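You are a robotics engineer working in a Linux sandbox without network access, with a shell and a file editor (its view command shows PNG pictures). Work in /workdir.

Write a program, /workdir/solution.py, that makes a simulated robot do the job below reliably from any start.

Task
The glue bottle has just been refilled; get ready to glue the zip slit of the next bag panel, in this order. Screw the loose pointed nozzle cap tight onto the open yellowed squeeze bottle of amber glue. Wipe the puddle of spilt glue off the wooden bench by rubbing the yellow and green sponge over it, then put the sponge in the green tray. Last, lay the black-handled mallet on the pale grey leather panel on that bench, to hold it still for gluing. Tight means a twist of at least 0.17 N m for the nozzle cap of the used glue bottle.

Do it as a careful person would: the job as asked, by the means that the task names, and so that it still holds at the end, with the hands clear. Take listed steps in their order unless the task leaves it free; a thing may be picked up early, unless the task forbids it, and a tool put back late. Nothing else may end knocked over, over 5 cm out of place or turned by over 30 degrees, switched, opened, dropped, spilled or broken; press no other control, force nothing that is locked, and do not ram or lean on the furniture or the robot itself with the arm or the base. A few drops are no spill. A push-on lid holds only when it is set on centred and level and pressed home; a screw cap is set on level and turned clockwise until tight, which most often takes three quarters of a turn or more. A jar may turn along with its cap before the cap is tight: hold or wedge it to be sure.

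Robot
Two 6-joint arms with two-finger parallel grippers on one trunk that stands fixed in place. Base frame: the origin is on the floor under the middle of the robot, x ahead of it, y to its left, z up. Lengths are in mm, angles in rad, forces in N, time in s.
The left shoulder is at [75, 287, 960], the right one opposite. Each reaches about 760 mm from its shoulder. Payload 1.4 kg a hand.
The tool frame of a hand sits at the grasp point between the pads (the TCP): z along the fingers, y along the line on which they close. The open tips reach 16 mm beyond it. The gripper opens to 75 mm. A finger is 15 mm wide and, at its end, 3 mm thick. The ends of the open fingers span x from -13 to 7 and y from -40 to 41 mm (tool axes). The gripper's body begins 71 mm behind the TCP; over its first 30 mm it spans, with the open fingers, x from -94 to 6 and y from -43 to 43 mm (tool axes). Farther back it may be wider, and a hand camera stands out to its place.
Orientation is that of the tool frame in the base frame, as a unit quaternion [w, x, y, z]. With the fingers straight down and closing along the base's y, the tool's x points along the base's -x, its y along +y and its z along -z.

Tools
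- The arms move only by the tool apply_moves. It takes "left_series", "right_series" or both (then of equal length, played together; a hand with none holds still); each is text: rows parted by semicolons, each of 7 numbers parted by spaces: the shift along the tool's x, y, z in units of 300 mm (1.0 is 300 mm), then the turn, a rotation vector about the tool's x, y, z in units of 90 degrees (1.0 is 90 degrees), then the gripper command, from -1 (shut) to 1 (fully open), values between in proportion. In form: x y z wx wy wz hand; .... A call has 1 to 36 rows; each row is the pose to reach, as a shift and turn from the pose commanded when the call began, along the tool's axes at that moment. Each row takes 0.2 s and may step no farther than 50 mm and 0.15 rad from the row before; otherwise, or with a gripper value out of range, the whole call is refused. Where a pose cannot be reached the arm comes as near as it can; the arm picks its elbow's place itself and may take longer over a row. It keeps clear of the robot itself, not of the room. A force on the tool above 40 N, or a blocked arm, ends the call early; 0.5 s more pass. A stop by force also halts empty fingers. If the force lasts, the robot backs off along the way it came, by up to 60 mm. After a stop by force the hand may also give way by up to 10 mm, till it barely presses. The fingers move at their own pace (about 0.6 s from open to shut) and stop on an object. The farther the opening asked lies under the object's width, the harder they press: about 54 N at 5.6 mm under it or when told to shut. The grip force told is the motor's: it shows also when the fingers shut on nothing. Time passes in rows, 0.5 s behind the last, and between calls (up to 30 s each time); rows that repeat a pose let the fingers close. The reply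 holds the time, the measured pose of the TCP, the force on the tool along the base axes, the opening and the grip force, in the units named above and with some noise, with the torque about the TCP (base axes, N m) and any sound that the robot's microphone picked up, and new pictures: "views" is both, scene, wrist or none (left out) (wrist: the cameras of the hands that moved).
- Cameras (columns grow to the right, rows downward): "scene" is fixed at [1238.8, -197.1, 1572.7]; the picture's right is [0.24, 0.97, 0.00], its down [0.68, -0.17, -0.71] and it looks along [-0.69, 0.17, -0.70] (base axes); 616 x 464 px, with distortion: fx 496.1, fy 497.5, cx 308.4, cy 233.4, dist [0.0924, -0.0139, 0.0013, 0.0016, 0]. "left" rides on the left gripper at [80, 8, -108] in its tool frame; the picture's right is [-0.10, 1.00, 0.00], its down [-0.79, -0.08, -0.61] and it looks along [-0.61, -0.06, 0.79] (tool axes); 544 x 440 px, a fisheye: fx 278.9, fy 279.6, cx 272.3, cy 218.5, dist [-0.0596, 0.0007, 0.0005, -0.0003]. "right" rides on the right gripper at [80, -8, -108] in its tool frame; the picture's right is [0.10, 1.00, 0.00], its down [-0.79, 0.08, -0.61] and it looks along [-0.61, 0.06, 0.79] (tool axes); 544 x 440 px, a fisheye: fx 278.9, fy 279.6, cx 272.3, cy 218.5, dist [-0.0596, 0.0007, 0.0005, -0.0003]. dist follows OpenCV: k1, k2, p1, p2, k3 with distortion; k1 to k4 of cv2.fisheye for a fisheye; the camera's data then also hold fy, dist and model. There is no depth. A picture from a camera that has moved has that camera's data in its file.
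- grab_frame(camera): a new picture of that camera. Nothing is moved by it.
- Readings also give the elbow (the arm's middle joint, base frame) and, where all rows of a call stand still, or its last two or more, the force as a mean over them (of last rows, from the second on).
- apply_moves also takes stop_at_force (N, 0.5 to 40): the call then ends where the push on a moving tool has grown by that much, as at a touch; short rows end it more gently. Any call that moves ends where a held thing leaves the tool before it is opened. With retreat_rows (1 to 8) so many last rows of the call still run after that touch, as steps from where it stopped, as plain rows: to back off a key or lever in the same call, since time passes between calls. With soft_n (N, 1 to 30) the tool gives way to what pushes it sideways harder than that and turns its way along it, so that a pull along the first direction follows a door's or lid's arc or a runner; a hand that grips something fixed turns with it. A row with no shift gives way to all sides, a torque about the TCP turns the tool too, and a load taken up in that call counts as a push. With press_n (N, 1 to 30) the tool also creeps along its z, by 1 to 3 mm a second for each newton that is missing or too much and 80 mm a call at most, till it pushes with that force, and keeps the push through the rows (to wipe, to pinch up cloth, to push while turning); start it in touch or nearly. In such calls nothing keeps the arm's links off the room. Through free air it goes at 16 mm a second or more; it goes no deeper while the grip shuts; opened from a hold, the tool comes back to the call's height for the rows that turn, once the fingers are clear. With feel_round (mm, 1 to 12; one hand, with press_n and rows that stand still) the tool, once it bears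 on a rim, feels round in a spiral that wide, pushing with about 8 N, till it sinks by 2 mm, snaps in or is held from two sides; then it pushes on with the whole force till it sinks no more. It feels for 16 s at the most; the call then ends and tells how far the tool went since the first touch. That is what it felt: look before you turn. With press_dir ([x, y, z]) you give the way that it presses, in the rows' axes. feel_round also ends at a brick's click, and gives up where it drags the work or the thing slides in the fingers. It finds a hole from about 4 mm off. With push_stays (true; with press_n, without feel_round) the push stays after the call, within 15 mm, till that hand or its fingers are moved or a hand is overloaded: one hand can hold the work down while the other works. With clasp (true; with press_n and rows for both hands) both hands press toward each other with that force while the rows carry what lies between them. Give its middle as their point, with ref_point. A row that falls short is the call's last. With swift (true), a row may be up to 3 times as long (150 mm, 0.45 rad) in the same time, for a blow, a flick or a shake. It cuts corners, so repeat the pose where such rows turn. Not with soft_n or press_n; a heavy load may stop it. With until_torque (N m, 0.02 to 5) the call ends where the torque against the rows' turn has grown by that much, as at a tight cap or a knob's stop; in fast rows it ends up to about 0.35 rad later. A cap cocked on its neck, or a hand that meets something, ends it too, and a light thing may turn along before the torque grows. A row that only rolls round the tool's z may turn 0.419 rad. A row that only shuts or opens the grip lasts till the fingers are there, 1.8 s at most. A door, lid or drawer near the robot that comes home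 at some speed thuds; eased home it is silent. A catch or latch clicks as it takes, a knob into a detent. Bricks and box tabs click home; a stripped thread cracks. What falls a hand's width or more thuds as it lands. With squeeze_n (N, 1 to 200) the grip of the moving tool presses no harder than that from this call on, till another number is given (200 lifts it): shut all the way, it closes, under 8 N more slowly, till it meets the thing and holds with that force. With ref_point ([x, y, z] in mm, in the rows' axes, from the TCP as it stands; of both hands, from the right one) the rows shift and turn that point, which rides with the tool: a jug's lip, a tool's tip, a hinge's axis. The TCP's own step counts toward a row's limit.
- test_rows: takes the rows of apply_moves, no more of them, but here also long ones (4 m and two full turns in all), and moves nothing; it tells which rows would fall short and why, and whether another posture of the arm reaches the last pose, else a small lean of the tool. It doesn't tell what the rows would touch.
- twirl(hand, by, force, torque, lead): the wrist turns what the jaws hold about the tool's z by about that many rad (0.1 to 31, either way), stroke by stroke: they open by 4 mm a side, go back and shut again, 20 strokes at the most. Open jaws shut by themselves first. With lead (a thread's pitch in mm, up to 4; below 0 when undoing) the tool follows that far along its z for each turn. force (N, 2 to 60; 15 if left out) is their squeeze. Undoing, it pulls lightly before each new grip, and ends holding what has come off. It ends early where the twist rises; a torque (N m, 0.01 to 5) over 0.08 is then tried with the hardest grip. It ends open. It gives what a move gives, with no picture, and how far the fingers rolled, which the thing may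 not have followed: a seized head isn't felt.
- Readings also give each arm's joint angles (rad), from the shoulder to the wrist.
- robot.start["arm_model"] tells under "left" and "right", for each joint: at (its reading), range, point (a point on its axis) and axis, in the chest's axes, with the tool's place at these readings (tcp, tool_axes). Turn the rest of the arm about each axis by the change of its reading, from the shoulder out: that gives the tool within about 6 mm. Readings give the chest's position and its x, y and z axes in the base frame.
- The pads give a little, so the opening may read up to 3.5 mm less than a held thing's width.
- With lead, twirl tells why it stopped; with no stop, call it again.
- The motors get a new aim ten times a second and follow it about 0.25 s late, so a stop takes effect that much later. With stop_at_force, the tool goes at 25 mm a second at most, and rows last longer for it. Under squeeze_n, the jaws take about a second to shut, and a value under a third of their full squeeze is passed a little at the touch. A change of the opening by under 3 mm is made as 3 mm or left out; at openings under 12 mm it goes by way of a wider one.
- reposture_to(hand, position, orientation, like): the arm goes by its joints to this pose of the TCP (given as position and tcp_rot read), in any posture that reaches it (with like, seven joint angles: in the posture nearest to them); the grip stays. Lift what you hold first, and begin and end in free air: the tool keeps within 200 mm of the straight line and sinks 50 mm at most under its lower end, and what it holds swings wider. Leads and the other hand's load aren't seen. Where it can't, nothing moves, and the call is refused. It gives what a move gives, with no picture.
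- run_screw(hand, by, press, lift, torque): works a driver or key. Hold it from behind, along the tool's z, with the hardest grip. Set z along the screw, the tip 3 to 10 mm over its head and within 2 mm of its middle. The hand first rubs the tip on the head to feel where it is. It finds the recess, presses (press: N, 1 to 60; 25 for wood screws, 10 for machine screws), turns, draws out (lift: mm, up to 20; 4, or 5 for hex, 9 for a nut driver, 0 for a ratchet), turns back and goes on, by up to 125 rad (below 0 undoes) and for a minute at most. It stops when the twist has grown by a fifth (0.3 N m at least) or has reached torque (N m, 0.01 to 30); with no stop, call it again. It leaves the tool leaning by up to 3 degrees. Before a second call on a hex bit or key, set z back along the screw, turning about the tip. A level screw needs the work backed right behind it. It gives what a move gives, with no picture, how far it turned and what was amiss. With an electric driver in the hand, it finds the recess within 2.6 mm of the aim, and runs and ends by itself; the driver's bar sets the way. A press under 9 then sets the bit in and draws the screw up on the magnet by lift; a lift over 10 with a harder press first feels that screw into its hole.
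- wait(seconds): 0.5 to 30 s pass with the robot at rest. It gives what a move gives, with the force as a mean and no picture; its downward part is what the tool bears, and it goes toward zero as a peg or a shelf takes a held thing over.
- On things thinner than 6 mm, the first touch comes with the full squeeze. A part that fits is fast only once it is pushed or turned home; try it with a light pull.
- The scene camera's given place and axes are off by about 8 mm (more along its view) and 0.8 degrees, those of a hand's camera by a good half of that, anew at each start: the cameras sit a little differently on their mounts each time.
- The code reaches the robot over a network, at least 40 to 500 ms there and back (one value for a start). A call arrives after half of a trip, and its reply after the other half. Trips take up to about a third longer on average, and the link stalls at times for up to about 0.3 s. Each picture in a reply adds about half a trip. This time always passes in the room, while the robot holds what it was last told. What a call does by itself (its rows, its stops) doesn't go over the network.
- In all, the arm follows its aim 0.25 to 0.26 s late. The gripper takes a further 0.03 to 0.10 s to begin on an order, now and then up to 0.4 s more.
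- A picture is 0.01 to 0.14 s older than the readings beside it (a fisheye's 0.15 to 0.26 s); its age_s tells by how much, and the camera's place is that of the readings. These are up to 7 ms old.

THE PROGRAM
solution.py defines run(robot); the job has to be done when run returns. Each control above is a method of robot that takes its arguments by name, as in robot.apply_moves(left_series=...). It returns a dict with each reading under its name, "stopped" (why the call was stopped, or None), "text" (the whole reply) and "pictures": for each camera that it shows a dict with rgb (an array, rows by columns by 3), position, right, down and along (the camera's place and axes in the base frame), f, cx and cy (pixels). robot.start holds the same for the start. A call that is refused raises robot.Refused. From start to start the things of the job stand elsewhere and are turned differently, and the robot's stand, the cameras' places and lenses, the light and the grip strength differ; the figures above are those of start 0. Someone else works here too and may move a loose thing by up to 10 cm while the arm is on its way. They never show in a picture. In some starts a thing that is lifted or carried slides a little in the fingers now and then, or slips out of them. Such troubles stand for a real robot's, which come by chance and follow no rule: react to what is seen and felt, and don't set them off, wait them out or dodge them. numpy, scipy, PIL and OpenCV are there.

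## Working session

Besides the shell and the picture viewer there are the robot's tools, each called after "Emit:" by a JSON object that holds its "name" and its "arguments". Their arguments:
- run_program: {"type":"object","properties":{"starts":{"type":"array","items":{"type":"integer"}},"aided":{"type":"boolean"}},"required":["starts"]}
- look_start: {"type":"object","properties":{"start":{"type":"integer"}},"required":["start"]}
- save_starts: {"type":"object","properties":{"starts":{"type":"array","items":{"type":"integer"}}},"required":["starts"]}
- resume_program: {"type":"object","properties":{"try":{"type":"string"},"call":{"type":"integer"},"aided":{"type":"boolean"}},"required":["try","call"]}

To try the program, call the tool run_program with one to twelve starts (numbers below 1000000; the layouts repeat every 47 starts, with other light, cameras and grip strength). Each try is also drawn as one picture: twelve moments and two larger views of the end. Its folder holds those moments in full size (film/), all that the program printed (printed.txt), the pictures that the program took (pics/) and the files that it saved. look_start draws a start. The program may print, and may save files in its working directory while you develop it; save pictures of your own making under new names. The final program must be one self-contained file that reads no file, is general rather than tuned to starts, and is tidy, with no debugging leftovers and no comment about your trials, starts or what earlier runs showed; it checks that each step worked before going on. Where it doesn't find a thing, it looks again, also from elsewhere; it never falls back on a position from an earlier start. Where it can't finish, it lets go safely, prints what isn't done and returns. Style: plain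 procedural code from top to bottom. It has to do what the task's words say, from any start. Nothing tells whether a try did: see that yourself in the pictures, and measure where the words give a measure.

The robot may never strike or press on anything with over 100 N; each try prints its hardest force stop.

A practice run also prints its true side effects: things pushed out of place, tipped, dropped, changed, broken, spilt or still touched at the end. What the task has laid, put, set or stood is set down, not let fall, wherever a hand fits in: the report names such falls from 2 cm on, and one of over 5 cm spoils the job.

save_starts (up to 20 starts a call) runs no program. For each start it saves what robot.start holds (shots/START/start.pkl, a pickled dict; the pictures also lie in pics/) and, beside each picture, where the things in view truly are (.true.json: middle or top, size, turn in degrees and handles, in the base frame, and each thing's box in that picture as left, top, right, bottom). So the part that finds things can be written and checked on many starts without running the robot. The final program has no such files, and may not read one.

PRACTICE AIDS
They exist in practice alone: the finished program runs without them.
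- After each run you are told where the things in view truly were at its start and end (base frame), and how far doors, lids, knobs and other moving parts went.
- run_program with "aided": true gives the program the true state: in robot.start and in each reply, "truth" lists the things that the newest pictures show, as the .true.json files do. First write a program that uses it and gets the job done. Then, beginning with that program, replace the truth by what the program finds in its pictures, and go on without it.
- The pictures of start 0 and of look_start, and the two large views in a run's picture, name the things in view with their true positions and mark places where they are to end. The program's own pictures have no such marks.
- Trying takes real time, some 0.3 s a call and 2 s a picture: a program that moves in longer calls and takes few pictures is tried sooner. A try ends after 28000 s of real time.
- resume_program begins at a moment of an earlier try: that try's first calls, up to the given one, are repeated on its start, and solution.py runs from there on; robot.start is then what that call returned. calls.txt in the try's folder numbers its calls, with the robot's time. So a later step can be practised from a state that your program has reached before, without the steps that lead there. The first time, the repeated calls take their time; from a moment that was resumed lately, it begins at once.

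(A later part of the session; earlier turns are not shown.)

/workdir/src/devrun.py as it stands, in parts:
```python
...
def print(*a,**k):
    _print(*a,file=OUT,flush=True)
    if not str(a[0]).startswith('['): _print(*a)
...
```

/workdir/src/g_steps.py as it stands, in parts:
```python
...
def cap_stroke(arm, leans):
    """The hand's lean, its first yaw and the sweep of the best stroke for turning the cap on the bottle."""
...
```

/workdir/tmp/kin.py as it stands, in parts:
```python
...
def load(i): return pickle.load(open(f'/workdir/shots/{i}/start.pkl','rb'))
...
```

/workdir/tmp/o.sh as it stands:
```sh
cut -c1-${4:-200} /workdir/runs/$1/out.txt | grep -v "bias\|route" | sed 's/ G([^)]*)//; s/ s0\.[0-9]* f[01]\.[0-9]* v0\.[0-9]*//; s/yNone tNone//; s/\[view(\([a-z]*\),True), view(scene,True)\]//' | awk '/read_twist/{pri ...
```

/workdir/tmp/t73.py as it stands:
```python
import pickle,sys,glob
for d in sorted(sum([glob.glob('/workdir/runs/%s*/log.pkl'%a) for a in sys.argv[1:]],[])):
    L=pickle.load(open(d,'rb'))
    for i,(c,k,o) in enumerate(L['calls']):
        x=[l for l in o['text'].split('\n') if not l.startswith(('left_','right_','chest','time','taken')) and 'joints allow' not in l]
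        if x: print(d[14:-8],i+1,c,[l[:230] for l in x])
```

View /workdir/runs/033_start356/film.png

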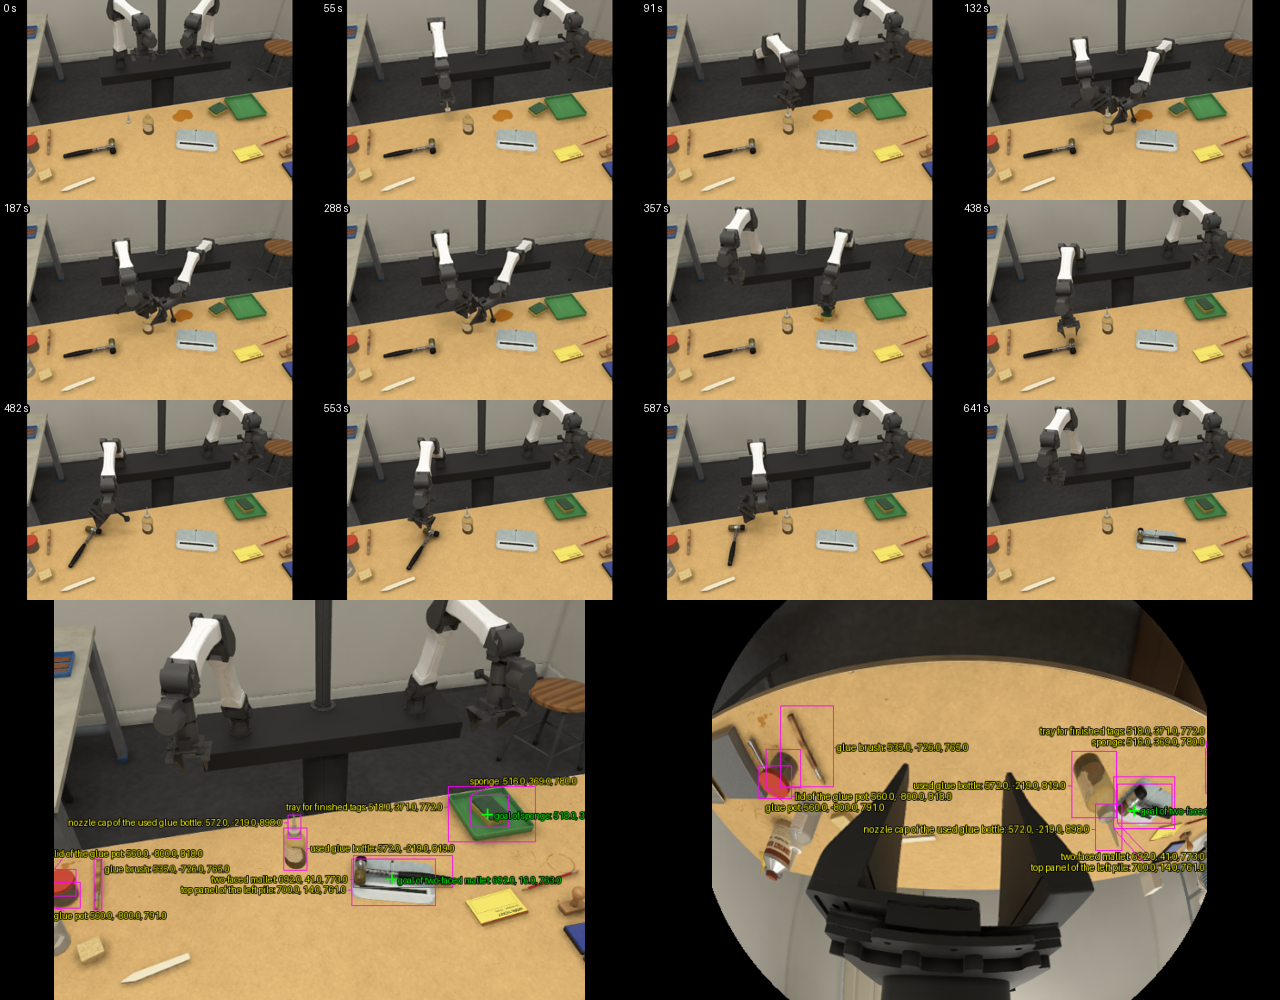

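```bash
cd /workdir && python - <<'E'
import pickle
L=pickle.load(open('runs/033_start356/log.pkl','rb'))
for i in range(287,296):
    c,k,o=L['calls'][i]
    print(i+1,c,{a:(b if not isinstance(b,str) else len(b.split(';'))) for a,b in k.items()})
    print('   ',o['time_s'],o['right_position'],o['right_opening'],o['right_gripper_force'],o['right_wrist_force'],o['right_torque'],o['stopped'])
print(L['calls'][290][2]['text'])
L=pickle.load(open('runs/033_start343/log.pkl','rb'))
for i in range(248,254):
    c,k,o=L['calls'][i]
    print(i+1,c,{a:(b if not isinstance(b,str) else len(b.split(';'))) for a,b in k.items()})
    print('   ',o['time_s'],o['right_position'],o['right_opening'],o['right_joint angles'],o['stopped'])
E
cat runs/033_start356/printed.txt; ls runs/033_start356; for s in 343 367 329 375 297; do echo == $s; sh tmp/o.sh 033_start$s 1 200 1200 | grep -v "check_on\|lower\|check_hold\|P(\[.*true" | cut -c1-330; done
```

```text
288 apply_moves {'right_series': 2}
    492.1 [529.2, -471.1, 781.3] 46.7 0.1 [-2.7, 0.4, 1.0] [0.0, -0.02, 0.01] None
289 apply_moves {'right_series': 4, 'squeeze_n': 200}
    493.8 [529.7, -471.3, 781.3] 30.1 58.8 [0.1, 1.1, 0.8] [-0.05, 0.1, -0.03] None
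290 apply_moves {'right_series': 8}
    496.1 [531.1, -441.6, 849.1] 30.1 59.0 [1.5, -0.1, -6.0] [0.09, 0.08, 0.02] None
291 apply_moves {'right_series': 36}
    497.9 [549.1, -446.3, 967.4] 0.0 45.1 [0.2, 0.6, 0.0] [0.03, 0.03, -0.01] stopped in row 4 (right hand): the held thing left the tool; the commanded pose is now the measured one
292 reposture_to {'hand': 1, 'position': [549.1, -446.3, 967.4], 'orientation': [np.float64(0.3001343401825762), np.float64(0.8383752569099963), np.float64(0.4451992712708214), np.float64(-0.0940420932572072)], 'like': [-0.176, 0.661, 0.0, 1.059, 1.164, 2.162, 1.911]}
    498.8 [549.1, -446.3, 967.4] 0.0 44.6 [1.0, 1.4, 0.0] [-0.01, 0.0, 0.03] None
293 apply_moves {'right_series': 4, 'squeeze_n': 200}
    500.7 [549.1, -446.4, 967.4] 45.4 0.0 [0.0, 0.4, -0.4] [-0.02, 0.02, 0.0] None
294 apply_moves {'right_series': 5}
    502.4 [546.5, -431.1, 1011.0] 45.4 0.1 [-6.3, -0.3, -2.6] [0.07, -0.04, 0.04] None
295 apply_moves {'right_series': 22}
    507.5 [396.2, -445.4, 990.6] 45.4 0.0 [3.9, -0.7, 2.0] [0.0, 0.04, -0.03] None
296 apply_moves {'left_series': 4, 'squeeze_n': 200}
    508.9 [396.2, -445.4, 990.6] 45.4 0.0 [4.7, -1.0, 1.2] [-0.01, 0.05, -0.05] None
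time_s: 497.9
left_position: [384.4, 375.7, 991.0]
left_tcp_rot: [0.1, 0.004, 0.995, 0.007]
left_wrist_force: [-0.7, -1.0, -1.0]
left_torque: [-0.03, 0.01, -0.01]
left_opening: 74.9
left_gripper_force: 0.1
left_joint angles: [-0.215, 0.215, 0.0, 1.529, 1.201, 1.539, -0.22]
left_elbow: [133.8, 315.9, 1217.9]
right_position: [549.1, -446.3, 967.4]
right_tcp_rot: [0.3, 0.838, 0.445, -0.094]
right_wrist_force: [0.2, 0.6, 0.0]
right_torque: [0.03, 0.03, -0.01]
right_opening: 0.0
right_gripper_force: 45.1
right_joint angles: [-0.176, 0.661, 0.0, 1.059, 1.164, 2.162, 1.911]
right_elbow: [239.1, -332.1, 1168.0]
right joints allow a turn about the tool's z of: [0.0, -1.047]
chest position: [0.1, -0.1, 960.0]
chest axes: [[1.0, 0.0, 0.0], [0.0, 1.0, 0.0], [0.0, 0.0, 1.0]]
stopped in row 4 (right hand): the held thing left the tool; the commanded pose is now the measured one
249 apply_moves {'right_series': 2}
    452.1 [573.1, 22.3, 801.6] 30.4 [0.688, 1.124, 0.0, 0.965, 0.463, 2.234, 0.817] None
250 apply_moves {'right_series': 3}
    453.4 [574.1, 23.9, 796.3] 30.4 [0.689, 1.129, 0.0, 0.981, 0.428, 2.232, 0.82] None
251 apply_moves {'right_series': 4, 'squeeze_n': 200}
    455.3 [573.8, 25.1, 797.4] 54.3 [0.691, 1.127, 0.0, 0.981, 0.428, 2.232, 0.82] None
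252 reposture_to {'hand': 1, 'position': [573.8, 25.1, 797.4], 'orientation': [np.float64(0.4182072730684368), np.float64(0.15507685963064044), np.float64(0.8944433065147908), np.float64(-0.03201586779471286)], 'like': [0.691, 1.127, 0.0, 0.981, 0.428, 2.232, 0.82]}
    456.2 [573.5, 25.4, 797.2] 54.3 [0.691, 1.127, 0.0, 0.981, 0.428, 2.232, 0.82] None
253 apply_moves {'right_series': 7}
    458.3 [537.8, 36.6, 862.7] 54.3 [0.749, 0.951, 0.0, 1.045, 0.581, 2.257, 0.883] None
254 apply_moves {'right_series': 27}
    464.5 [534.0, -195.0, 1011.9] 54.3 [0.257, 0.471, 0.0, 1.18, 0.911, 1.763, 0.312] None
the right arm stopped: stopped in row 4 (right hand): the held thing left the tool; the commanded pose is now the measured one; trying again
Done: cap tight, spill wiped, sponge in the tray, mallet on the panel.
calls.txt
film
film.png
log.pkl
out.txt
pics
printed.txt
solution.py
== 343
[12] find_cap_on_bottle  -> False None 
arr1877 6.4s
[12] cap_stroke  -> [14, 2.30, 3.67]  
[27] shut_on right -> None tcp[ 416.3 -274.8   19.9] op30.4 F[1.4, -0.6, -0.3]  
[28] cap_in_hand  -> [-2.   0.4 21. ] None 
[29] cap_stroke  -> [14, 2.30, 3.67]  
[33] cap_stroke  -> [14, 2.30, 3.67]  
[36] cap_in_hand  -> [-2.1  0.4 21. ] None 
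[36] cap_stroke  -> [14, 2.30, 3.67]  
[36] cap_stroke  -> [14, 2.30, 3.67]  
[43] find_neck  -> 3.06  
[44] cap_in_hand  -> [-1.7  0.7 20.9] None 
[48] let_go right P([446.2 -60.7] 0 b106) -> None tcp[441.8 -57.5 127.1] op46.4 F[1.8, 1.0, -0.1] 
[51] best_hold  ->  
[54] find_cap_on_bottle  -> True P([448.6 -63.8] 0 b108) 
[59] find_cap_on_bottle  -> True P([449.1 -64.8] 0 b108) 
[66] hold_bottle left right -> None tcp[445.4 -49.6  81.1] op63.1 F[0.5, -0.6, 0.3] 2.0s
[66] cap_stroke  -> [0, -0.59, 0.79]  
0.06 0.02 0.03 0.02 0.07 0.10 0.06 0.04 0.11 0.06 0.09 0.06 0.07 0.07 0.07 0.08 0.12 0.06 0.06 0.09 0.08 0.05 0.06 0.08 0.14 0.06 0.07 0.08 0.27 0.31 0.31 0.40 [158] find_cap_on_bottle  -> True P([444.7 -58.4] 0 b111) 
[158] usable  -> [G(sponge p[-7.  0. 27.] z[ 0.47  0.   -0.88] c3.0),, G(sponge p[-9.  0. 27.] z[ 0.59  0.   -0.81] c3.3), G(sponge p[ 6. -0. 27.] z[-0.34  0.   -0.94] c5.3)]  1.5s
[173] shut_on left -> None tcp[416.3 187.9  27.5] op33.8 F[1.2, 0.3, 0.8]  
[204] rub  -> None tcp[467.9  69.1  96.9] op30.8 F[4.4, -0.8, 0.1] 
[207] glue_left  -> arr6  
[218] let_go left P([581.8 405.4] -169 b3) -> None tcp[573.  404.3  31.6] op74.9 F[-2.4, -0.8, 2.5] 
[223] sponge_in_tray  -> True  
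[223] usable  -> [G(mallet p[-61.   0.  19.] z[ 0.72  0.   -0.69] c2.3),, G(mallet p[-64.   2.  24.] z[ 0.66 -0.18 -0.73] c3.7), G(mallet p[-46.   2.  24.] z[ 0.57 -0.2  -0.79] c7.2)]  2.1s
[238] shut_on right -> None tcp[ 663.3 -328.8   20.3] op30.4 F[-0.4, -0.8, 1.4]  
[252] anchor right -> None adrift False 
[252] let_go right P([640.5  79.4] 69 b3) -> None tcp[570.4  -9.4  23.5] op54.3 F[-2.0, -2.0, 0.0] 
[257] lay_mallet  -> None overhang -19 P([640.1  82.7] 69 b3)P([636.3  43.9] 69 b0) 11.7s
Done: cap tight, spill wiped, sponge in the tray, mallet on the panel.
[257] cpu 41 pictures 45 time 469.8
== 367
[12] find_cap_on_bottle  -> False None 
arr1878 6.7s
[12] cap_stroke  -> [14, 1.88, 3.67]  
[12] best_slide  -> [G(cap p[ -4. -12.  18.] z[ 0.22  0.67 -0.71] c1.9), [P([ 429.1 -320.8] 0 b0), P([ 429.1 -360.8] 0 b0)]]  
[27] shut_on right -> None tcp[ 425.4 -332.6   18.8] op30.2 F[3.3, -1.9, 0.0]  
[30] let_go right P([ 429.8 -362.7] -0 b0) -> None tcp[ 425.5 -374.4   18.2] op46.3 F[-1.9, 1.1, 1.6] 
[48] shut_on right -> None tcp[ 424.7 -362.4   19. ] op30.5 F[-1.2, 0.1, 2.4]  
[49] cap_in_hand  -> [-0.8 -0.  19.8] None 
[50] cap_stroke  -> [14, 1.88, 3.67]  
[53] cap_stroke  -> [14, 1.88, 3.67]  
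[56] cap_in_hand  -> [-0.7  0.1 19.7] None 
[56] cap_stroke  -> [14, 1.88, 3.67]  
[56] cap_stroke  -> [14, 1.88, 3.67]  
[63] find_neck  -> 3.87  
[64] cap_in_hand  -> [-0.7  0.1 19.7] None 
[68] let_go right P([ 425.2 -249.2] 0 b106) -> None tcp[ 424.  -243.   129.1] op45.5 F[4.5, 0.4, -0.5] 
[71] best_hold  ->  
[74] find_cap_on_bottle  -> True P([ 426.6 -250. ] 0 b108) 
[79] find_cap_on_bottle  -> True P([ 427.4 -252.2] 0 b109) 
[86] hold_bottle left right -> None tcp[ 418.2 -241.    82.7] op64.4 F[-0.8, 1.1, 2.1] 2.0s
[86] cap_stroke  -> [-11, -0.48, 1.05]  
0.03 0.03 0.01 0.02 0.06 0.07 0.05 0.09 0.09 0.07 0.09 0.04 0.08 0.06 0.06 0.07 0.06 0.09 0.05 0.10 0.07 0.10 0.05 0.09 0.08 0.10 0.07 0.27 0.29 0.34 0.38 [166] find_cap_on_bottle  -> True P([ 424.2 -251.5] 0 b104) 
[166] usable  -> [G(sponge p[-6.  0. 27.] z[ 0.34  0.   -0.94] c0.3),, G(sponge p[ 6. -0. 27.] z[-0.34  0.   -0.94] c0.3), G(sponge p[10. -0. 26.] z[-0.69  0.   -0.72] c1.7)]  
[181] shut_on left -> None tcp[475.4 114.9  27.1] op34.6 F[-0.4, 0.8, 1.2]  
[207] rub  -> None tcp[459.1  -7.4  92.5] op33.0 F[4.2, -3.1, -0.5] 
[210] glue_left  -> []  
[221] let_go left P([543.8 397.3] 11 b3) -> None tcp[536.3 395.8  27.5] op74.8 F[-2.4, -0.8, 1.3] 
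[226] sponge_in_tray  -> True  
[226] usable  -> [G(mallet p[-61.   0.  19.] z[ 0.72  0.   -0.69] c1.5),, G(mallet p[-68.   0.  20.] z[ 0.66  0.   -0.75] c2.9), G(mallet p[-66.  -2.  23.] z[ 0.72  0.17 -0.67] c6.5)]  
[241] shut_on right -> None tcp[ 661.1 -309.1   24. ] op13.2 F[-7.9, -1.3, 0.3]  
[253] let_go right P([615.3 -35.4] -111 b3) -> None tcp[621.8 -12.3  24.6] op37.2 F[-0.2, 0.6, 0.4] 
[258] lay_mallet  -> None overhang -17 P([614.3 -35. ] -110 b3)P([640.4  -1.9] 69 b0) 9.9s
Done: cap tight, spill wiped, sponge in the tray, mallet on the panel.
[258] cpu 40 pictures 51 time 432.4
== 329
[12] find_cap_on_bottle  -> False None 
arr1844 5.9s
[12] cap_stroke  -> [24, 1.27, 1.96]  
[27] shut_on right -> None tcp[ 493.2 -308.4   18.2] op30.6 F[1.4, 0.3, 2.7]  
[28] cap_in_hand  -> [-0.2  0.2 20. ] None 
[29] cap_stroke  -> [24, 1.27, 1.96]  
[33] cap_stroke  -> [24, 1.27, 1.96]  
[36] cap_in_hand  -> [-0.7  0.4 20.2] None 
[36] cap_stroke  -> [24, 1.27, 1.96]  
[36] cap_stroke  -> [24, 1.27, 1.96]  
[43] find_neck  -> 4.71  
[44] cap_in_hand  -> [-0.3  0.3 20.1] None 
[48] let_go right P([ 560.4 -139.1] 0 b106) -> None tcp[ 553.3 -135.3  126.8] op45.4 F[5.0, 2.1, -0.1] 
[51] best_hold  ->  
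[54] find_cap_on_bottle  -> True P([ 559.8 -139.3] 0 b109) 
[59] find_cap_on_bottle  -> True P([ 564.8 -143.3] 0 b110) 
[66] hold_bottle left right -> None tcp[ 562.5 -127.8   81.2] op56.2 F[-0.9, 0.1, 2.0] 1.7s
[66] cap_stroke  -> [40, 1.52, 0.92]  
0.03 0.02 0.06 0.04 0.06 0.10 0.08 0.05 0.08 0.11 0.10 0.06 0.09 0.07 0.06 0.10 0.06 0.05 0.07 0.08 0.01 0.02 0.10 0.09 0.05 0.08 0.05 0.08 0.14 0.19 0.26 0.27 0.30 0.34 0.34 0.31 0.62 [167] find_cap_on_bottle  -> True P([ 556.4 -142.6] 0 b106) 
[167] usable  -> [G(sponge p[-7.  0. 27.] z[ 0.47  0.   -0.88] c0.3),, G(sponge p[-6.  0. 27.] z[ 0.34  0.   -0.94] c0.7), G(sponge p[10. -0. 26.] z[-0.69  0.   -0.72] c1.7)]  
[182] shut_on left -> None tcp[465.4 124.1  26. ] op35.5 F[2.2, -0.4, 2.4]  
[211] rub  -> None tcp[514.2  10.7  92.4] op32.9 F[4.2, -1.9, -1.5] 
[214] glue_left  -> []  
[225] let_go left P([513.1 357. ] -173 b3) -> None tcp[504.  356.4  27.2] op75.0 F[-0.9, -0.2, 2.6] 
[230] sponge_in_tray  -> True  
[230] usable  -> [G(mallet p[-109.   32.   19.] z[ 0.   -0.72 -0.69] c5.0),, G(mallet p[-111.   38.   24.] z[ 0.17 -0.72 -0.67] c6.3), G(mallet p[-107.   38.   24.] z[-0.17 -0.72 -0.67] c8.5)]  2.2s
[245] shut_on right -> None tcp[ 728.9 -397.2   24.6] op30.2 F[3.4, -0.9, 0.4]  
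[257] let_go right P([676.6  54.7] 95 b3) -> None tcp[651.7 -54.5  24.6] op47.1 F[-1.0, -1.5, 2.3] 
[262] lay_mallet  -> None overhang -16 P([677.1  54.8] 96 b3)P([702.7  19.3] 71 b0) 10.3s
Done: cap tight, spill wiped, sponge in the tray, mallet on the panel.
[262] cpu 36 pictures 45 time 519.4
== 375
[12] find_cap_on_bottle  -> False None 
arr1831 6.4s
[12] cap_stroke  -> [14, 1.38, 2.09]  
[27] shut_on right -> None tcp[ 497.2 -347.4   19. ] op30.2 F[-1.1, 0.6, 0.4]  
[28] cap_in_hand  -> [-1.5  0.4 20. ] None 
[29] cap_stroke  -> [14, 1.25, 1.96]  
[33] cap_stroke  -> [14, 1.38, 2.09]  
[36] cap_in_hand  -> [-1.4  0.2 20. ] None 
[36] cap_stroke  -> [14, 1.38, 2.23]  
[36] cap_stroke  -> [14, 1.38, 2.23]  
[43] find_neck  -> 4.57  
[44] cap_in_hand  -> [-1.5  0.3 20. ] None 
[48] let_go right P([ 533.6 -161. ] 0 b106) -> None tcp[ 530.3 -156.9  128.3] op46.2 F[5.5, 1.4, 0.5] 
[52] best_hold  ->  
[55] find_cap_on_bottle  -> True P([ 533.9 -161.1] 0 b109) 
[60] find_cap_on_bottle  -> True P([ 535.6 -163.6] 0 b110) 
[67] hold_bottle left right -> None tcp[ 532.7 -148.4   82.5] op59.6 F[0.3, 0.0, 2.0] 1.7s
[67] cap_stroke  -> [40, 1.63, 0.65]  
0.04 0.01 0.05 0.07 0.07 0.06 0.09 0.07 0.05 0.06 0.07 0.08 0.09 0.11 0.04 0.03 0.04 0.04 0.04 0.09 0.07 0.04 0.06 0.08 0.03 0.10 0.07 0.05 0.10 0.05 0.09 0.04 0.05 0.03 0.01 0.17 0.18 0.32 0.32 0.38 [182] find_cap_on_bottle  -> True P([ 529.7 -170.8] 0 b99) 
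[182] usable  -> [G(sponge p[-7.  0. 27.] z[ 0.47  0.   -0.88] c0.3),, G(sponge p[-9.  0. 27.] z[ 0.59  0.   -0.81] c1.0), G(sponge p[ 6. -0. 27.] z[-0.34  0.   -0.94] c3.5)]  
[197] shut_on left -> None tcp[468.2  83.   28.3] op33.0 F[-0.4, 0.2, 0.5]  
[224] rub  -> None tcp[511.  -27.3  94.9] op30.4 F[9.2, -5.1, 0.3] 
[227] glue_left  -> []  
[238] let_go left P([516.4 386.5] -169 b3) -> None tcp[512.  385.4  34.3] op74.8 F[0.4, -1.0, 0.2] 
[243] sponge_in_tray  -> True  
[243] usable  -> [G(mallet p[-109.   31.   20.] z[ 0.   -0.64 -0.77] c4.4),, G(mallet p[-74.   2.  23.] z[ 0.72 -0.17 -0.67] c5.5), G(mallet p[-49.   2.  23.] z[ 0.72 -0.17 -0.67] c8.4)]  2.3s
[258] shut_on right -> None tcp[ 626.8 -434.4   18.3] op30.4 F[-3.4, 0.3, 1.0]  
[271] let_go right P([695.3  18.5] 73 b3) -> None tcp[630.6 -76.6  19.4] op54.4 F[-1.1, -0.8, 1.3] 
[276] lay_mallet  -> None overhang -23 P([696.5  19.2] 73 b3)P([695.4 -16.1] 73 b0) 13.1s
Done: cap tight, spill wiped, sponge in the tray, mallet on the panel.
[276] cpu 41 pictures 45 time 463.8
== 297
[12] find_cap_on_bottle  -> False None 
arr1885 5.9s
[12] cap_stroke  -> [14, 1.87, 3.67]  
[27] shut_on right -> None tcp[ 432.4 -365.4   18.9] op30.4 F[-0.1, -0.1, 1.3]  
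[28] cap_in_hand  -> [-1.   0.5 19.7] None 
[29] cap_stroke  -> [14, 1.87, 3.67]  
[32] cap_stroke  -> [14, 1.87, 3.67]  
[35] cap_in_hand  -> [-1.   0.6 19.7] None 
[35] cap_stroke  -> [14, 1.87, 3.67]  
[35] cap_stroke  -> [14, 1.87, 3.67]  
[42] find_neck  -> 3.74  
[43] cap_in_hand  -> [-1.   0.6 19.7] None 
[47] let_go right P([ 395.3 -258.4] 0 b106) -> None tcp[ 393.7 -253.4  128.1] op46.2 F[2.4, 0.5, 0.0] 
[50] best_hold  ->  
[53] find_cap_on_bottle  -> True P([ 395.3 -258.8] 0 b108) 
[58] find_cap_on_bottle  -> True P([ 398.8 -259.8] 0 b110) 
[65] hold_bottle left right -> None tcp[ 390.9 -247.4   83.9] op63.0 F[-0.7, 2.1, 1.8] 2.0s
[65] cap_stroke  -> [-11, -0.23, 1.31]  
-0.01 0.01 0.06 0.03 0.05 0.10 0.06 0.05 0.05 0.08 0.10 0.08 0.09 0.07 0.07 0.09 0.11 0.10 0.04 0.07 0.08 0.07 0.08 0.06 0.04 0.04 0.07 0.31 0.33 0.37 [139] find_cap_on_bottle  -> True P([ 397.9 -259. ] 0 b105) 
[139] usable  -> [G(sponge p[-6.  0. 27.] z[ 0.34  0.   -0.94] c0.3),, G(sponge p[ 6. -0. 27.] z[-0.34  0.   -0.94] c0.3), G(sponge p[ 5. -0. 27.] z[-0.21  0.   -0.98] c4.2)]  
[154] shut_on left -> None tcp[413.   97.5  33.1] op31.4 F[2.0, -0.9, 0.9]  
[182] rub  -> None tcp[469.7 -49.5  97.7] op30.0 F[-1.1, 2.6, -2.6] 
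[185] glue_left  -> []  
[196] let_go left P([538.4 282.3] -2 b3) -> None tcp[533.3 282.   32.5] op74.9 F[0.5, -0.6, 0.9] 
[201] sponge_in_tray  -> True  
[201] usable  -> [G(mallet p[-61.   0.  19.] z[ 0.72  0.   -0.69] c1.5),, G(mallet p[-60.   0.  20.] z[ 0.66  0.   -0.75] c2.3), G(mallet p[-66.  -2.  23.] z[ 0.72  0.17 -0.67] c6.4)]  
[216] shut_on right -> None tcp[ 649.6 -405.2   18.5] op30.4 F[0.6, 0.5, 1.9]  
[228] let_go right P([641.5 -14.9] 70 b3) -> None tcp[ 576.2 -109.4   18.2] op54.5 F[-0.5, -0.6, 3.1] 
[233] lay_mallet  -> None overhang -18 P([644.1  -8.4] 70 b3)P([645.3 -45.6] 70 b0) 11.6s
Done: cap tight, spill wiped, sponge in the tray, mallet on the panel.
[233] cpu 38 pictures 45 time 460.2
```

Emit:
{"name": "run_program", "arguments": {"starts": [298,299,300,301,305,306]}}

```text
start 298: the program ran to its end; ended at 416 s after 254 calls; force stops 0; side effects: none; picture: runs/034_start298/film.png
truly, at the start (base frame, mm): used glue bottle middle [473.0, -219.0, 819.0], turned -108.0 degrees; sponge middle [410.0, 93.0, 776.0]; tray for finished tags top [502.0, 337.0, 763.0], turned -83.0 degrees; two-faced mallet middle [488.0, -517.0, 772.0], turned -4.0 degrees; top panel of the left pile middle [600.0, -36.0, 763.0], its own corners [[561.0, 79.0, 764.0], [499.0, -103.0, 762.0], [624.0, -146.0, 763.0], [686.0, 36.0, 762.0]], 100% lying open; nozzle cap of the used glue bottle middle [390.0, -360.0, 793.0], turned -90.0 degrees; glue brush middle [435.0, -776.0, 765.0], turned -87.0 degrees; tray for finished tags middle [502.0, 337.0, 772.0], turned -83.0 degrees
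truly, at the end (base frame, mm): used glue bottle middle [472.0, -219.0, 819.0], turned -110.0 degrees; sponge middle [499.0, 335.0, 780.0]; tray for finished tags top [502.0, 337.0, 763.0], turned -83.0 degrees; two-faced mallet middle [590.0, -13.0, 773.0], turned 161.0 degrees; top panel of the left pile middle [601.0, -36.0, 761.0], its own corners [[561.0, 79.0, 761.0], [499.0, -102.0, 761.0], [625.0, -145.0, 761.0], [686.0, 36.0, 761.0]], 100% lying open; nozzle cap of the used glue bottle middle [472.0, -219.0, 898.0], turned -150.0 degrees; tray for finished tags middle [502.0, 337.0, 772.0], turned -83.0 degrees; pencil middle [680.0, 360.0, 764.0], turned -80.0 degrees; glue brush middle [435.0, -776.0, 765.0], turned -87.0 degrees; blunt bone folder middle [720.0, -629.0, 763.0], turned -78.0 degrees; rubber stamp middle [770.0, 360.0, 799.0], turned -85.0 degrees; lid of the glue pot middle [460.0, -850.0, 818.0], turned -90.0 degrees
truly, parts that move: drying fan speed dial turns from 0 (shut) to 120 (open) degrees: 0 at the start, 0 to 0 on the way, 0 at the end; drying fan vanes turns from 0 (shut) to 180 (open) degrees: 0 at the start, 0 to 0 on the way, 0 at the end
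Done: cap tight, spill wiped, sponge in the tray, mallet on the panel.

start 299: the program ran to its end; ended at 536 s after 305 calls; force stops 0; side effects: none; picture: runs/034_start299/film.png
truly, at the start (base frame, mm): used glue bottle middle [431.0, -133.0, 819.0], turned -123.0 degrees; sponge middle [416.0, 247.0, 776.0]; tray for finished tags top [534.0, 437.0, 763.0], turned 16.0 degrees; two-faced mallet middle [613.0, -198.0, 772.0], turned 160.0 degrees; top panel of the left pile middle [600.0, 64.0, 763.0], its own corners [[561.0, 179.0, 764.0], [499.0, -3.0, 762.0], [624.0, -46.0, 763.0], [686.0, 136.0, 762.0]], 100% lying open; nozzle cap of the used glue bottle middle [390.0, -260.0, 793.0], turned -90.0 degrees; glue brush middle [435.0, -676.0, 765.0], turned -87.0 degrees; lid of the glue pot middle [460.0, -750.0, 818.0], turned -90.0 degrees; glue pot middle [460.0, -750.0, 791.0], turned -90.0 degrees; tray for finished tags middle [534.0, 437.0, 772.0], turned 16.0 degrees; steel star stamp middle [430.0, -819.0, 767.0], turned -90.0 degrees
truly, at the end (base frame, mm): used glue bottle middle [426.0, -137.0, 819.0], turned -125.0 degrees; sponge middle [531.0, 430.0, 780.0]; tray for finished tags top [534.0, 437.0, 763.0], turned 16.0 degrees; two-faced mallet middle [591.0, 96.0, 773.0], turned 161.0 degrees; top panel of the left pile middle [600.0, 64.0, 761.0], its own corners [[561.0, 179.0, 761.0], [499.0, -3.0, 761.0], [624.0, -46.0, 761.0], [686.0, 136.0, 761.0]], 100% lying open; tray for finished tags middle [534.0, 437.0, 772.0], turned 16.0 degrees; nozzle cap of the used glue bottle middle [426.0, -137.0, 898.0], turned -149.0 degrees; glue brush middle [435.0, -676.0, 765.0], turned -87.0 degrees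; lid of the glue pot middle [460.0, -750.0, 818.0], turned -90.0 degrees; pencil middle [680.0, 460.0, 764.0], turned -80.0 degrees; glue pot middle [460.0, -750.0, 791.0], turned -90.0 degrees; nozzle cap of the new glue bottle middle [600.0, -750.0, 898.0], turned -70.0 degrees; blunt bone folder middle [720.0, -529.0, 763.0], turned -78.0 degrees; crepe rubber block middle [640.0, -670.0, 769.0], turned -70.0 degrees; new glue bottle middle [600.0, -750.0, 819.0], turned -70.0 degrees; pad of work tickets middle [730.0, 285.0, 763.0], turned -84.0 degrees
truly, parts that move: drying fan speed dial turns from 0 (shut) to 120 (open) degrees: 0 at the start, 0 to 0 on the way, 0 at the end
the cap is not seen on the bottle; trying again
Done: cap tight, spill wiped, sponge in the tray, mallet on the panel.

start 300: the program ran to its end; ended at 412 s after 244 calls; force stops 0; side effects: none; picture: runs/034_start300/film.png
truly, at the start (base frame, mm): used glue bottle middle [405.0, -124.0, 819.0], turned 126.0 degrees; sponge middle [400.0, 129.0, 776.0]; tray for finished tags top [588.0, 349.0, 763.0], turned 84.0 degrees; two-faced mallet middle [579.0, -247.0, 772.0], turned -156.0 degrees; top panel of the left pile middle [650.0, 14.0, 763.0], its own corners [[611.0, 128.0, 764.0], [549.0, -53.0, 762.0], [674.0, -96.0, 763.0], [736.0, 86.0, 762.0]], 100% lying open; nozzle cap of the used glue bottle middle [440.0, -310.0, 793.0], turned -90.0 degrees
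truly, at the end (base frame, mm): used glue bottle middle [404.0, -125.0, 819.0], turned 121.0 degrees; sponge middle [586.0, 348.0, 780.0]; tray for finished tags top [588.0, 349.0, 763.0], turned 84.0 degrees; two-faced mallet middle [641.0, 49.0, 773.0], turned 161.0 degrees; top panel of the left pile middle [650.0, 14.0, 761.0], its own corners [[611.0, 129.0, 761.0], [549.0, -53.0, 761.0], [674.0, -96.0, 761.0], [736.0, 86.0, 761.0]], 100% lying open; tray for finished tags middle [588.0, 349.0, 772.0], turned 84.0 degrees; nozzle cap of the used glue bottle middle [404.0, -125.0, 898.0], turned -139.0 degrees; glue brush middle [485.0, -726.0, 765.0], turned -87.0 degrees; lid of the glue pot middle [510.0, -800.0, 818.0], turned -90.0 degrees; pencil middle [730.0, 410.0, 764.0], turned -80.0 degrees; glue pot middle [510.0, -800.0, 791.0], turned -90.0 degrees
truly, parts that move: drying fan speed dial turns from 0 (shut) to 120 (open) degrees: 0 at the start, 0 to 0 on the way, 0 at the end
Done: cap tight, spill wiped, sponge in the tray, mallet on the panel.

start 301: the program ran to its end; ended at 417 s after 246 calls; force stops 0; side effects: none; picture: runs/034_start301/film.png
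truly, at the start (base frame, mm): used glue bottle middle [470.0, -226.0, 819.0], turned 92.0 degrees; sponge middle [403.0, 73.0, 776.0]; tray for finished tags top [523.0, 254.0, 763.0], turned 13.0 degrees; two-faced mallet middle [668.0, -372.0, 772.0], turned 100.0 degrees; top panel of the left pile middle [600.0, -36.0, 763.0], its own corners [[561.0, 79.0, 764.0], [499.0, -103.0, 762.0], [624.0, -146.0, 763.0], [686.0, 36.0, 762.0]], 100% lying open; nozzle cap of the used glue bottle middle [390.0, -360.0, 793.0], turned -90.0 degrees; tray for finished tags middle [523.0, 254.0, 772.0], turned 13.0 degrees
truly, at the end (base frame, mm): used glue bottle middle [470.0, -226.0, 819.0], turned 92.0 degrees; sponge middle [519.0, 256.0, 780.0]; tray for finished tags top [523.0, 254.0, 763.0], turned 13.0 degrees; two-faced mallet middle [595.0, -4.0, 773.0], turned 161.0 degrees; top panel of the left pile middle [600.0, -36.0, 761.0], its own corners [[561.0, 78.0, 761.0], [499.0, -103.0, 761.0], [624.0, -146.0, 761.0], [686.0, 36.0, 761.0]], 100% lying open; nozzle cap of the used glue bottle middle [470.0, -226.0, 898.0], turned -147.0 degrees; tray for finished tags middle [523.0, 254.0, 772.0], turned 13.0 degrees; pencil middle [680.0, 360.0, 764.0], turned -80.0 degrees; glue brush middle [435.0, -776.0, 765.0], turned -87.0 degrees; blunt bone folder middle [720.0, -629.0, 763.0], turned -78.0 degrees; rubber stamp middle [770.0, 360.0, 799.0], turned -85.0 degrees; lid of the glue pot middle [460.0, -850.0, 818.0], turned -90.0 degrees
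Done: cap tight, spill wiped, sponge in the tray, mallet on the panel.

start 305: the program ran to its end; ended at 540 s after 292 calls; force stops 0; side effects: none; picture: runs/034_start305/film.png
truly, at the start (base frame, mm): used glue bottle middle [487.0, -142.0, 819.0], turned 19.0 degrees; sponge middle [421.0, 293.0, 776.0]; tray for finished tags top [527.0, 455.0, 763.0], turned 1.0 degrees; two-faced mallet middle [697.0, -235.0, 772.0], turned 68.0 degrees; top panel of the left pile middle [650.0, 64.0, 763.0], its own corners [[611.0, 178.0, 764.0], [549.0, -3.0, 762.0], [674.0, -46.0, 763.0], [736.0, 136.0, 762.0]], 100% lying open; nozzle cap of the used glue bottle middle [440.0, -260.0, 793.0], turned -90.0 degrees; glue brush middle [485.0, -676.0, 765.0], turned -87.0 degrees; lid of the glue pot middle [510.0, -750.0, 818.0], turned -90.0 degrees; glue pot middle [510.0, -750.0, 791.0], turned -90.0 degrees; tray for finished tags middle [527.0, 455.0, 772.0], turned 1.0 degrees
truly, at the end (base frame, mm): used glue bottle middle [484.0, -144.0, 819.0], turned 18.0 degrees; sponge middle [525.0, 455.0, 780.0]; tray for finished tags top [527.0, 455.0, 763.0], turned 1.0 degrees; two-faced mallet middle [644.0, 96.0, 773.0], turned 160.0 degrees; top panel of the left pile middle [650.0, 64.0, 761.0], its own corners [[611.0, 179.0, 761.0], [549.0, -2.0, 761.0], [674.0, -46.0, 761.0], [736.0, 136.0, 761.0]], 100% lying open; tray for finished tags middle [527.0, 455.0, 772.0], turned 1.0 degrees; nozzle cap of the used glue bottle middle [484.0, -144.0, 898.0], turned -162.0 degrees; glue brush middle [485.0, -676.0, 765.0], turned -87.0 degrees; lid of the glue pot middle [510.0, -750.0, 818.0], turned -90.0 degrees; glue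 pot middle [510.0, -750.0, 791.0], turned -90.0 degrees; nozzle cap of the new glue bottle middle [650.0, -750.0, 898.0], turned -70.0 degrees; pencil middle [730.0, 460.0, 764.0], turned -80.0 degrees; crepe rubber block middle [690.0, -670.0, 769.0], turned -70.0 degrees; new glue bottle middle [650.0, -750.0, 819.0], turned -70.0 degrees; steel star stamp middle [480.0, -819.0, 767.0], turned -90.0 degrees
truly, parts that move: drying fan speed dial turns from 0 (shut) to 120 (open) degrees: 0 at the start, 0 to 0 on the way, 0 at the end
Done: cap tight, spill wiped, sponge in the tray, mallet on the panel.

start 306: the program ran to its end; ended at 636 s after 326 calls; force stops 0; side effects: none; picture: runs/034_start306/film.png
truly, at the start (base frame, mm): used glue bottle middle [346.0, -158.0, 819.0], turned 153.0 degrees; sponge middle [359.0, 192.0, 776.0]; tray for finished tags top [554.0, 235.0, 763.0], turned -178.0 degrees; two-faced mallet middle [628.0, -455.0, 772.0], turned 79.0 degrees; top panel of the left pile middle [600.0, -36.0, 763.0], its own corners [[561.0, 79.0, 764.0], [499.0, -103.0, 762.0], [624.0, -146.0, 763.0], [686.0, 36.0, 762.0]], 100% lying open; nozzle cap of the used glue bottle middle [390.0, -360.0, 793.0], turned -90.0 degrees; tray for finished tags middle [554.0, 235.0, 772.0], turned -178.0 degrees
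truly, at the end (base frame, mm): used glue bottle middle [345.0, -162.0, 819.0], turned 144.0 degrees; sponge middle [552.0, 235.0, 780.0]; tray for finished tags top [554.0, 235.0, 763.0], turned -178.0 degrees; two-faced mallet middle [592.0, -2.0, 773.0], turned 162.0 degrees; top panel of the left pile middle [601.0, -36.0, 761.0], its own corners [[561.0, 78.0, 761.0], [500.0, -103.0, 761.0], [625.0, -146.0, 761.0], [687.0, 36.0, 761.0]], 100% lying open; nozzle cap of the used glue bottle middle [345.0, -162.0, 898.0], turned -139.0 degrees; tray for finished tags middle [554.0, 235.0, 772.0], turned -178.0 degrees; pencil middle [680.0, 360.0, 764.0], turned -80.0 degrees; glue brush middle [435.0, -776.0, 765.0], turned -87.0 degrees; blunt bone folder middle [720.0, -629.0, 763.0], turned -78.0 degrees; rubber stamp middle [770.0, 360.0, 799.0], turned -85.0 degrees
truly, parts that move: drying fan speed dial turns from 0 (shut) to 120 (open) degrees: 0 at the start, 0 to 0 on the way, 0 at the end
the cap is not seen on the bottle; trying again
the cap is not seen on the bottle; trying again
the cap is not seen on the bottle; trying again
Done: cap tight, spill wiped, sponge in the tray, mallet on the panel.
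```

```bash
cd /workdir && python tmp/t73.py 034; cat > tmp/s.sh <<'E'
for s in "$@"; do echo == $s; sh /workdir/tmp/o.sh $s 1 300 1200 | grep -v "check_on\|lower\|check_hold\|^ [a-z]*P(\[.*true\|usable\|cap_in_hand\|^arr\|^\[[0-9]*\] cap_stroke.*\[[0-9][0-9], [12]\|best_hold\|take_stock\|shut_on\|let_go" | cut -c1-300; done
E
sh tmp/s.sh 034_start298 034_start299 034_start300 034_start301 034_start305 034_start306
```

```text
== 034_start298
[12] find_cap_on_bottle  -> False None 
[51] find_neck  -> 3.42  
[62] find_cap_on_bottle  -> True P([ 474.6 -220. ] 0 b109) 
[67] find_cap_on_bottle  -> True P([ 474.3 -220.3] 0 b110) 
[74] hold_bottle left right -> None tcp[ 469.8 -206.5   84.3] op59.5 F[2.0, -3.3, -0.2] 1.7s
[74] cap_stroke  -> [-11, -0.94, 0.92]  
0.01 0.05 0.02 0.03 0.08 0.02 0.09 0.03 0.07 0.06 0.07 0.07 0.06 0.04 0.08 0.02 0.03 0.08 0.09 0.04 0.07 0.09 0.06 0.07 0.08 0.22 0.21 0.36 0.33 0.46 [158] find_cap_on_bottle  -> True P([ 472.9 -219.4] 0 b106) 
[202] rub  -> None tcp[411.1 -44.8  94.6] op32.6 F[2.4, -1.5, -0.2] 
[205] glue_left  -> []  
[221] sponge_in_tray  -> True  
[254] lay_mallet  -> None overhang -16 P([592.2 -13.4] 71 b3)P([595.  -33.6] 71 b0) 11.4s
Done: cap tight, spill wiped, sponge in the tray, mallet on the panel.
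[254] cpu 37 pictures 45 time 415.5
== 034_start299
[12] find_cap_on_bottle  -> False None 
[43] find_neck  -> 1.62  
[54] find_cap_on_bottle  -> True P([ 431.9 -142.8] 0 b108) 
[59] find_cap_on_bottle  -> False P([ 431.9 -142.8] 0 b108) 
the cap is not seen on the bottle; trying again
[78] find_cap_on_bottle  -> True P([ 431.9 -142.6] 0 b108) 
[83] find_cap_on_bottle  -> True P([ 431.6 -142.8] 0 b108) 
[88] find_cap_on_bottle  -> True P([ 433.9 -140.8] 0 b111) 
[95] hold_bottle left right -> None tcp[ 425.4 -127.8   82.5] op62.5 F[-1.0, -0.6, 2.0] 1.7s
[95] cap_stroke  -> [-11, -0.60, 0.52]  
0.05 -0.01 0.03 0.05 0.08 0.09 0.00 0.12 0.08 0.07 0.04 0.07 0.10 0.11 0.08 0.09 0.09 0.07 0.12 0.12 0.07 0.07 0.11 0.12 0.08 0.05 0.05 0.07 0.26 0.32 0.43 [205] find_cap_on_bottle  -> True P([ 429.  -146.4] 0 b105) 
[254] rub  -> None tcp[407.9  34.7  99.9] op30.2 F[2.1, -0.7, -0.5] 
[257] glue_left  -> []  
[273] sponge_in_tray  -> True  
[305] lay_mallet  -> None overhang -23 P([597.8  83.9] 71 b3)P([598.5  53.3] 70 b0) 10.6s
Done: cap tight, spill wiped, sponge in the tray, mallet on the panel.
[305] cpu 47 pictures 56 time 536.3
== 034_start300
[12] find_cap_on_bottle  -> False None 
[42] find_neck  -> 3.09  
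[53] find_cap_on_bottle  -> True P([ 416.8 -127.7] 0 b109) 
[58] find_cap_on_bottle  -> True P([ 418.  -128.7] 0 b109) 
[65] hold_bottle left right -> None tcp[ 410.7 -116.    82.8] op55.4 F[-1.6, 0.9, 2.4] 2.3s
[65] cap_stroke  -> [-11, -0.56, 1.05]  
0.01 0.05 0.02 0.00 0.07 0.07 0.07 0.05 0.06 0.04 0.05 0.06 0.08 0.03 0.05 0.08 0.11 0.05 0.09 0.04 0.05 0.02 0.04 0.06 0.02 0.03 0.13 0.21 0.24 0.27 0.27 0.35 0.31 0.36 [148] find_cap_on_bottle  -> True P([ 415.4 -130.3] 0 b105) 
[192] rub  -> None tcp[478.2   1.4  92.6] op32.3 F[5.4, -2.9, -0.7] 
[195] glue_left  -> []  
[211] sponge_in_tray  -> True  
[244] lay_mallet  -> None overhang -21 P([655.3  41.9] 71 b3)P([656.3   8.6] 70 b0) 10.6s
Done: cap tight, spill wiped, sponge in the tray, mallet on the panel.
[244] cpu 37 pictures 45 time 412.0
== 034_start301
[12] find_cap_on_bottle  -> False None 
[43] find_neck  -> 3.58  
[54] find_cap_on_bottle  -> True P([ 463.5 -233.3] 0 b108) 
[59] find_cap_on_bottle  -> True P([ 463.8 -234.8] 0 b110) 
[66] hold_bottle left right -> None tcp[ 457.4 -221.8   82.9] op56.9 F[-0.3, 1.2, 1.1] 2.3s
[66] cap_stroke  -> [-11, -0.84, 0.92]  
0.01 0.03 0.01 0.03 0.10 0.09 0.08 0.07 0.06 0.08 0.08 0.07 0.01 0.08 0.06 0.10 0.12 0.06 0.08 0.08 0.11 0.08 0.11 0.06 0.08 0.26 0.27 0.27 0.33 0.33 0.38 [151] find_cap_on_bottle  -> True P([ 466.  -239.8] 0 b102) 
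[195] rub  -> None tcp[409.9 -51.6  88.9] op34.7 F[1.6, -0.5, -1.4] 
[198] glue_left  -> []  
[214] sponge_in_tray  -> True  
[246] lay_mallet  -> None overhang -26 P([591.9 -13.4] 71 b3)P([589.4 -43.2] 70 b0) 10.0s
Done: cap tight, spill wiped, sponge in the tray, mallet on the panel.
[246] cpu 36 pictures 45 time 417.4
== 034_start305
[12] find_cap_on_bottle  -> False None 
[43] find_neck  -> 3.94  
[54] find_cap_on_bottle  -> True P([ 497.8 -148.2] 0 b106) 
[59] find_cap_on_bottle  -> True P([ 498.6 -145. ] 0 b110) 
[66] hold_bottle left right -> None tcp[ 496.2 -130.    81.1] op62.6 F[3.3, -1.5, 0.9] 2.1s
[66] cap_stroke  -> [0, -1.06, 0.65]  
0.05 0.03 0.07 0.04 0.07 0.09 0.09 0.07 0.06 0.06 0.03 0.08 0.05 0.09 0.05 0.08 0.06 0.05 0.11 0.06 0.07 0.04 0.08 0.10 0.03 0.08 0.05 0.09 0.03 0.08 0.15 0.13 0.20 0.26 0.30 0.34 0.38 [173] find_cap_on_bottle  -> True P([ 494.7 -140. ] 0 b105) 
[218] rub  -> None tcp[470.2  55.4  96.5] op32.8 F[5.3, -2.0, -1.0] 
[221] glue_left  -> []  
[237] sponge_in_tray  -> True  
[237] best_slide  -> [G(mallet p[-109.  -30.   20.] z[ 0.    0.47 -0.88] c1.9), [P([ 709.8 -231.7] 338 b0), P([ 669.8 -271.7] 358 b0)]]  
[292] lay_mallet  -> None overhang -24 P([653.2  99.5] 71 b3)P([651.7  69.3] 71 b0) 18.0s
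Done: cap tight, spill wiped, sponge in the tray, mallet on the panel.
[292] cpu 46 pictures 51 time 540.0
== 034_start306
[12] find_cap_on_bottle  -> True P([ 330.3 -169.3] 0 b104) 
[17] find_cap_on_bottle  -> False P([ 337.2 -166.1] 0 b104) 
the cap is not seen on the bottle; trying again
[36] find_cap_on_bottle  -> True P([ 331.8 -169.7] 0 b100) 
[41] find_cap_on_bottle  -> False P([ 337.1 -165.9] 0 b100) 
the cap is not seen on the bottle; trying again
[60] find_cap_on_bottle  -> True P([ 329.8 -159.6] 0 b119) 
[65] find_cap_on_bottle  -> False P([ 335.8 -167.7] 0 b119) 
the cap is not seen on the bottle; trying again
[84] find_cap_on_bottle  -> False None 
[115] find_neck  -> 4.03  
[126] find_cap_on_bottle  -> True P([ 336.3 -166.9] 0 b108) 
[131] find_cap_on_bottle  -> True P([ 340.1 -167.6] 0 b112) 
[138] hold_bottle left right -> None tcp[ 332.7 -155.6   82.5] op58.0 F[-0.7, 1.8, 1.5] 1.6s
[138] cap_stroke  -> [-11, -0.56, 0.92]  
0.08 0.05 0.01 0.01 0.12 0.09 0.10 0.09 0.08 0.09 0.06 0.05 0.11 0.08 0.13 0.07 0.07 0.08 0.11 0.13 0.11 0.09 0.09 0.12 0.09 0.23 0.25 0.20 0.32 0.36 0.37 0.40 [230] find_cap_on_bottle  -> True P([ 336.2 -170.2] 0 b105) 
[275] rub  -> None tcp[410.3 -49.8  96.8] op32.3 F[1.9, -1.5, -1.3] 
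[278] glue_left  -> []  
[294] sponge_in_tray  -> True  
[326] lay_mallet  -> None overhang -24 P([585.4 -14.8] 71 b3)P([585.5 -46.7] 70 b0) 9.9s
Done: cap tight, spill wiped, sponge in the tray, mallet on the panel.
[326] cpu 66 pictures 72 time 636.0
```

```bash
cd /workdir && cat tmp/v.py; ls tmp/*.py | tr '\n' ' '; ls runs | tr '\n' ' '; df -h /workdir | tail -1; grep -l "sort_pixels" tmp/t*.py | tail -5
```

```text
exec(open('/workdir/tmp/off.py').read())
L=loadlog(sys.argv[1]); ims=[]
for c in sys.argv[2:]:
    v=L['by'][int(c)]; im=cv2.resize(v.rgb[:,:,::-1],(544,440)); cv2.putText(im,f'{v.name} {v.call}',(4,14),0,0.5,(0,0,255),1); ims.append(im)
grid(ims,min(3,len(ims)))
tmp/aims.py tmp/base.py tmp/cam.py tmp/e1.py tmp/e2.py tmp/e3.py tmp/e4.py tmp/e5.py tmp/e6.py tmp/kin.py tmp/lay.py tmp/mont.py tmp/off.py tmp/plot.py tmp/sheet.py tmp/sub.py tmp/t1.py tmp/t10.py tmp/t11.py tmp/t12.py tmp/t13.py tmp/t14.py tmp/t15.py tmp/t16.py tmp/t17.py tmp/t18.py tmp/t19.py tmp/t2.py tmp/t20.py tmp/t21.py tmp/t22.py tmp/t23.py tmp/t24.py tmp/t25.py tmp/t26.py tmp/t27.py tmp/t28.py tmp/t29.py tmp/t3.py tmp/t30.py tmp/t31.py tmp/t32.py tmp/t33.py tmp/t34.py tmp/t35.py tmp/t36.py tmp/t37.py tmp/t38.py tmp/t39.py tmp/t4.py tmp/t40.py tmp/t41.py tmp/t42.py tmp/t43.py tmp/t44.py tmp/t45.py tmp/t46.py tmp/t47.py tmp/t48.py tmp/t49.py tmp/t5.py tmp/t50.py tmp/t51.py tmp/t52.py tmp/t53.py tmp/t6.py tmp/t60.py tmp/t61.py tmp/t62.py tmp/t63.py tmp/t64.py tmp/t65.py tmp/t66.py tmp/t7.py tmp/t70.py tmp/t71.py tmp/t72.py tmp/t73.py tmp/t74.py tmp/t75.py tmp/t76.py tmp/t77.py tmp/t78.py tmp/t79.py tmp/t8.py tmp/t9.py tmp/tr.py tmp/v.py tmp/zoom.py 004_start0 005_start0 006_start3 006_start38 007_start3 008_start3 009_start3 010_start3 011_start3 012_start3 013_start3 014_start2 015_start3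 016_start100 016_start101 016_start102 016_start103 016_start104 016_start105 016_start94 016_start95 016_start96 016_start97 016_start98 016_start99 017_start0 018_start0 019_start3 020_start39 020_start5 021_start3 022_start3 023_start3 024_start3 025_start0 025_start10 025_start2 025_start27 025_start4 025_start5 026_start47 026_start49 026_start52 026_start53 026_start57 026_start58 027_start141 027_start143 027_start146 027_start147 027_start151 027_start163 028_start188 028_start194 028_start198 028_start210 028_start215 028_start217 029_start246 029_start257 029_start262 029_start263 029_start273 029_start281 030_start20 030_start21 030_start38 030_start52 030_start6 030_start7 031_start0 032_start294 032_start295 032_start296 032_start302 032_start303 032_start320 033_start297 033_start329 033_start343 033_start356 033_start367 033_start375 034_start298 034_start299 034_start300 034_start301 034_start305 034_start306 /dev/vda        252G  6.4G   75G   8% /
tmp/t32.py
tmp/t33.py
tmp/t37.py
tmp/t39.py
tmp/t53.py
```

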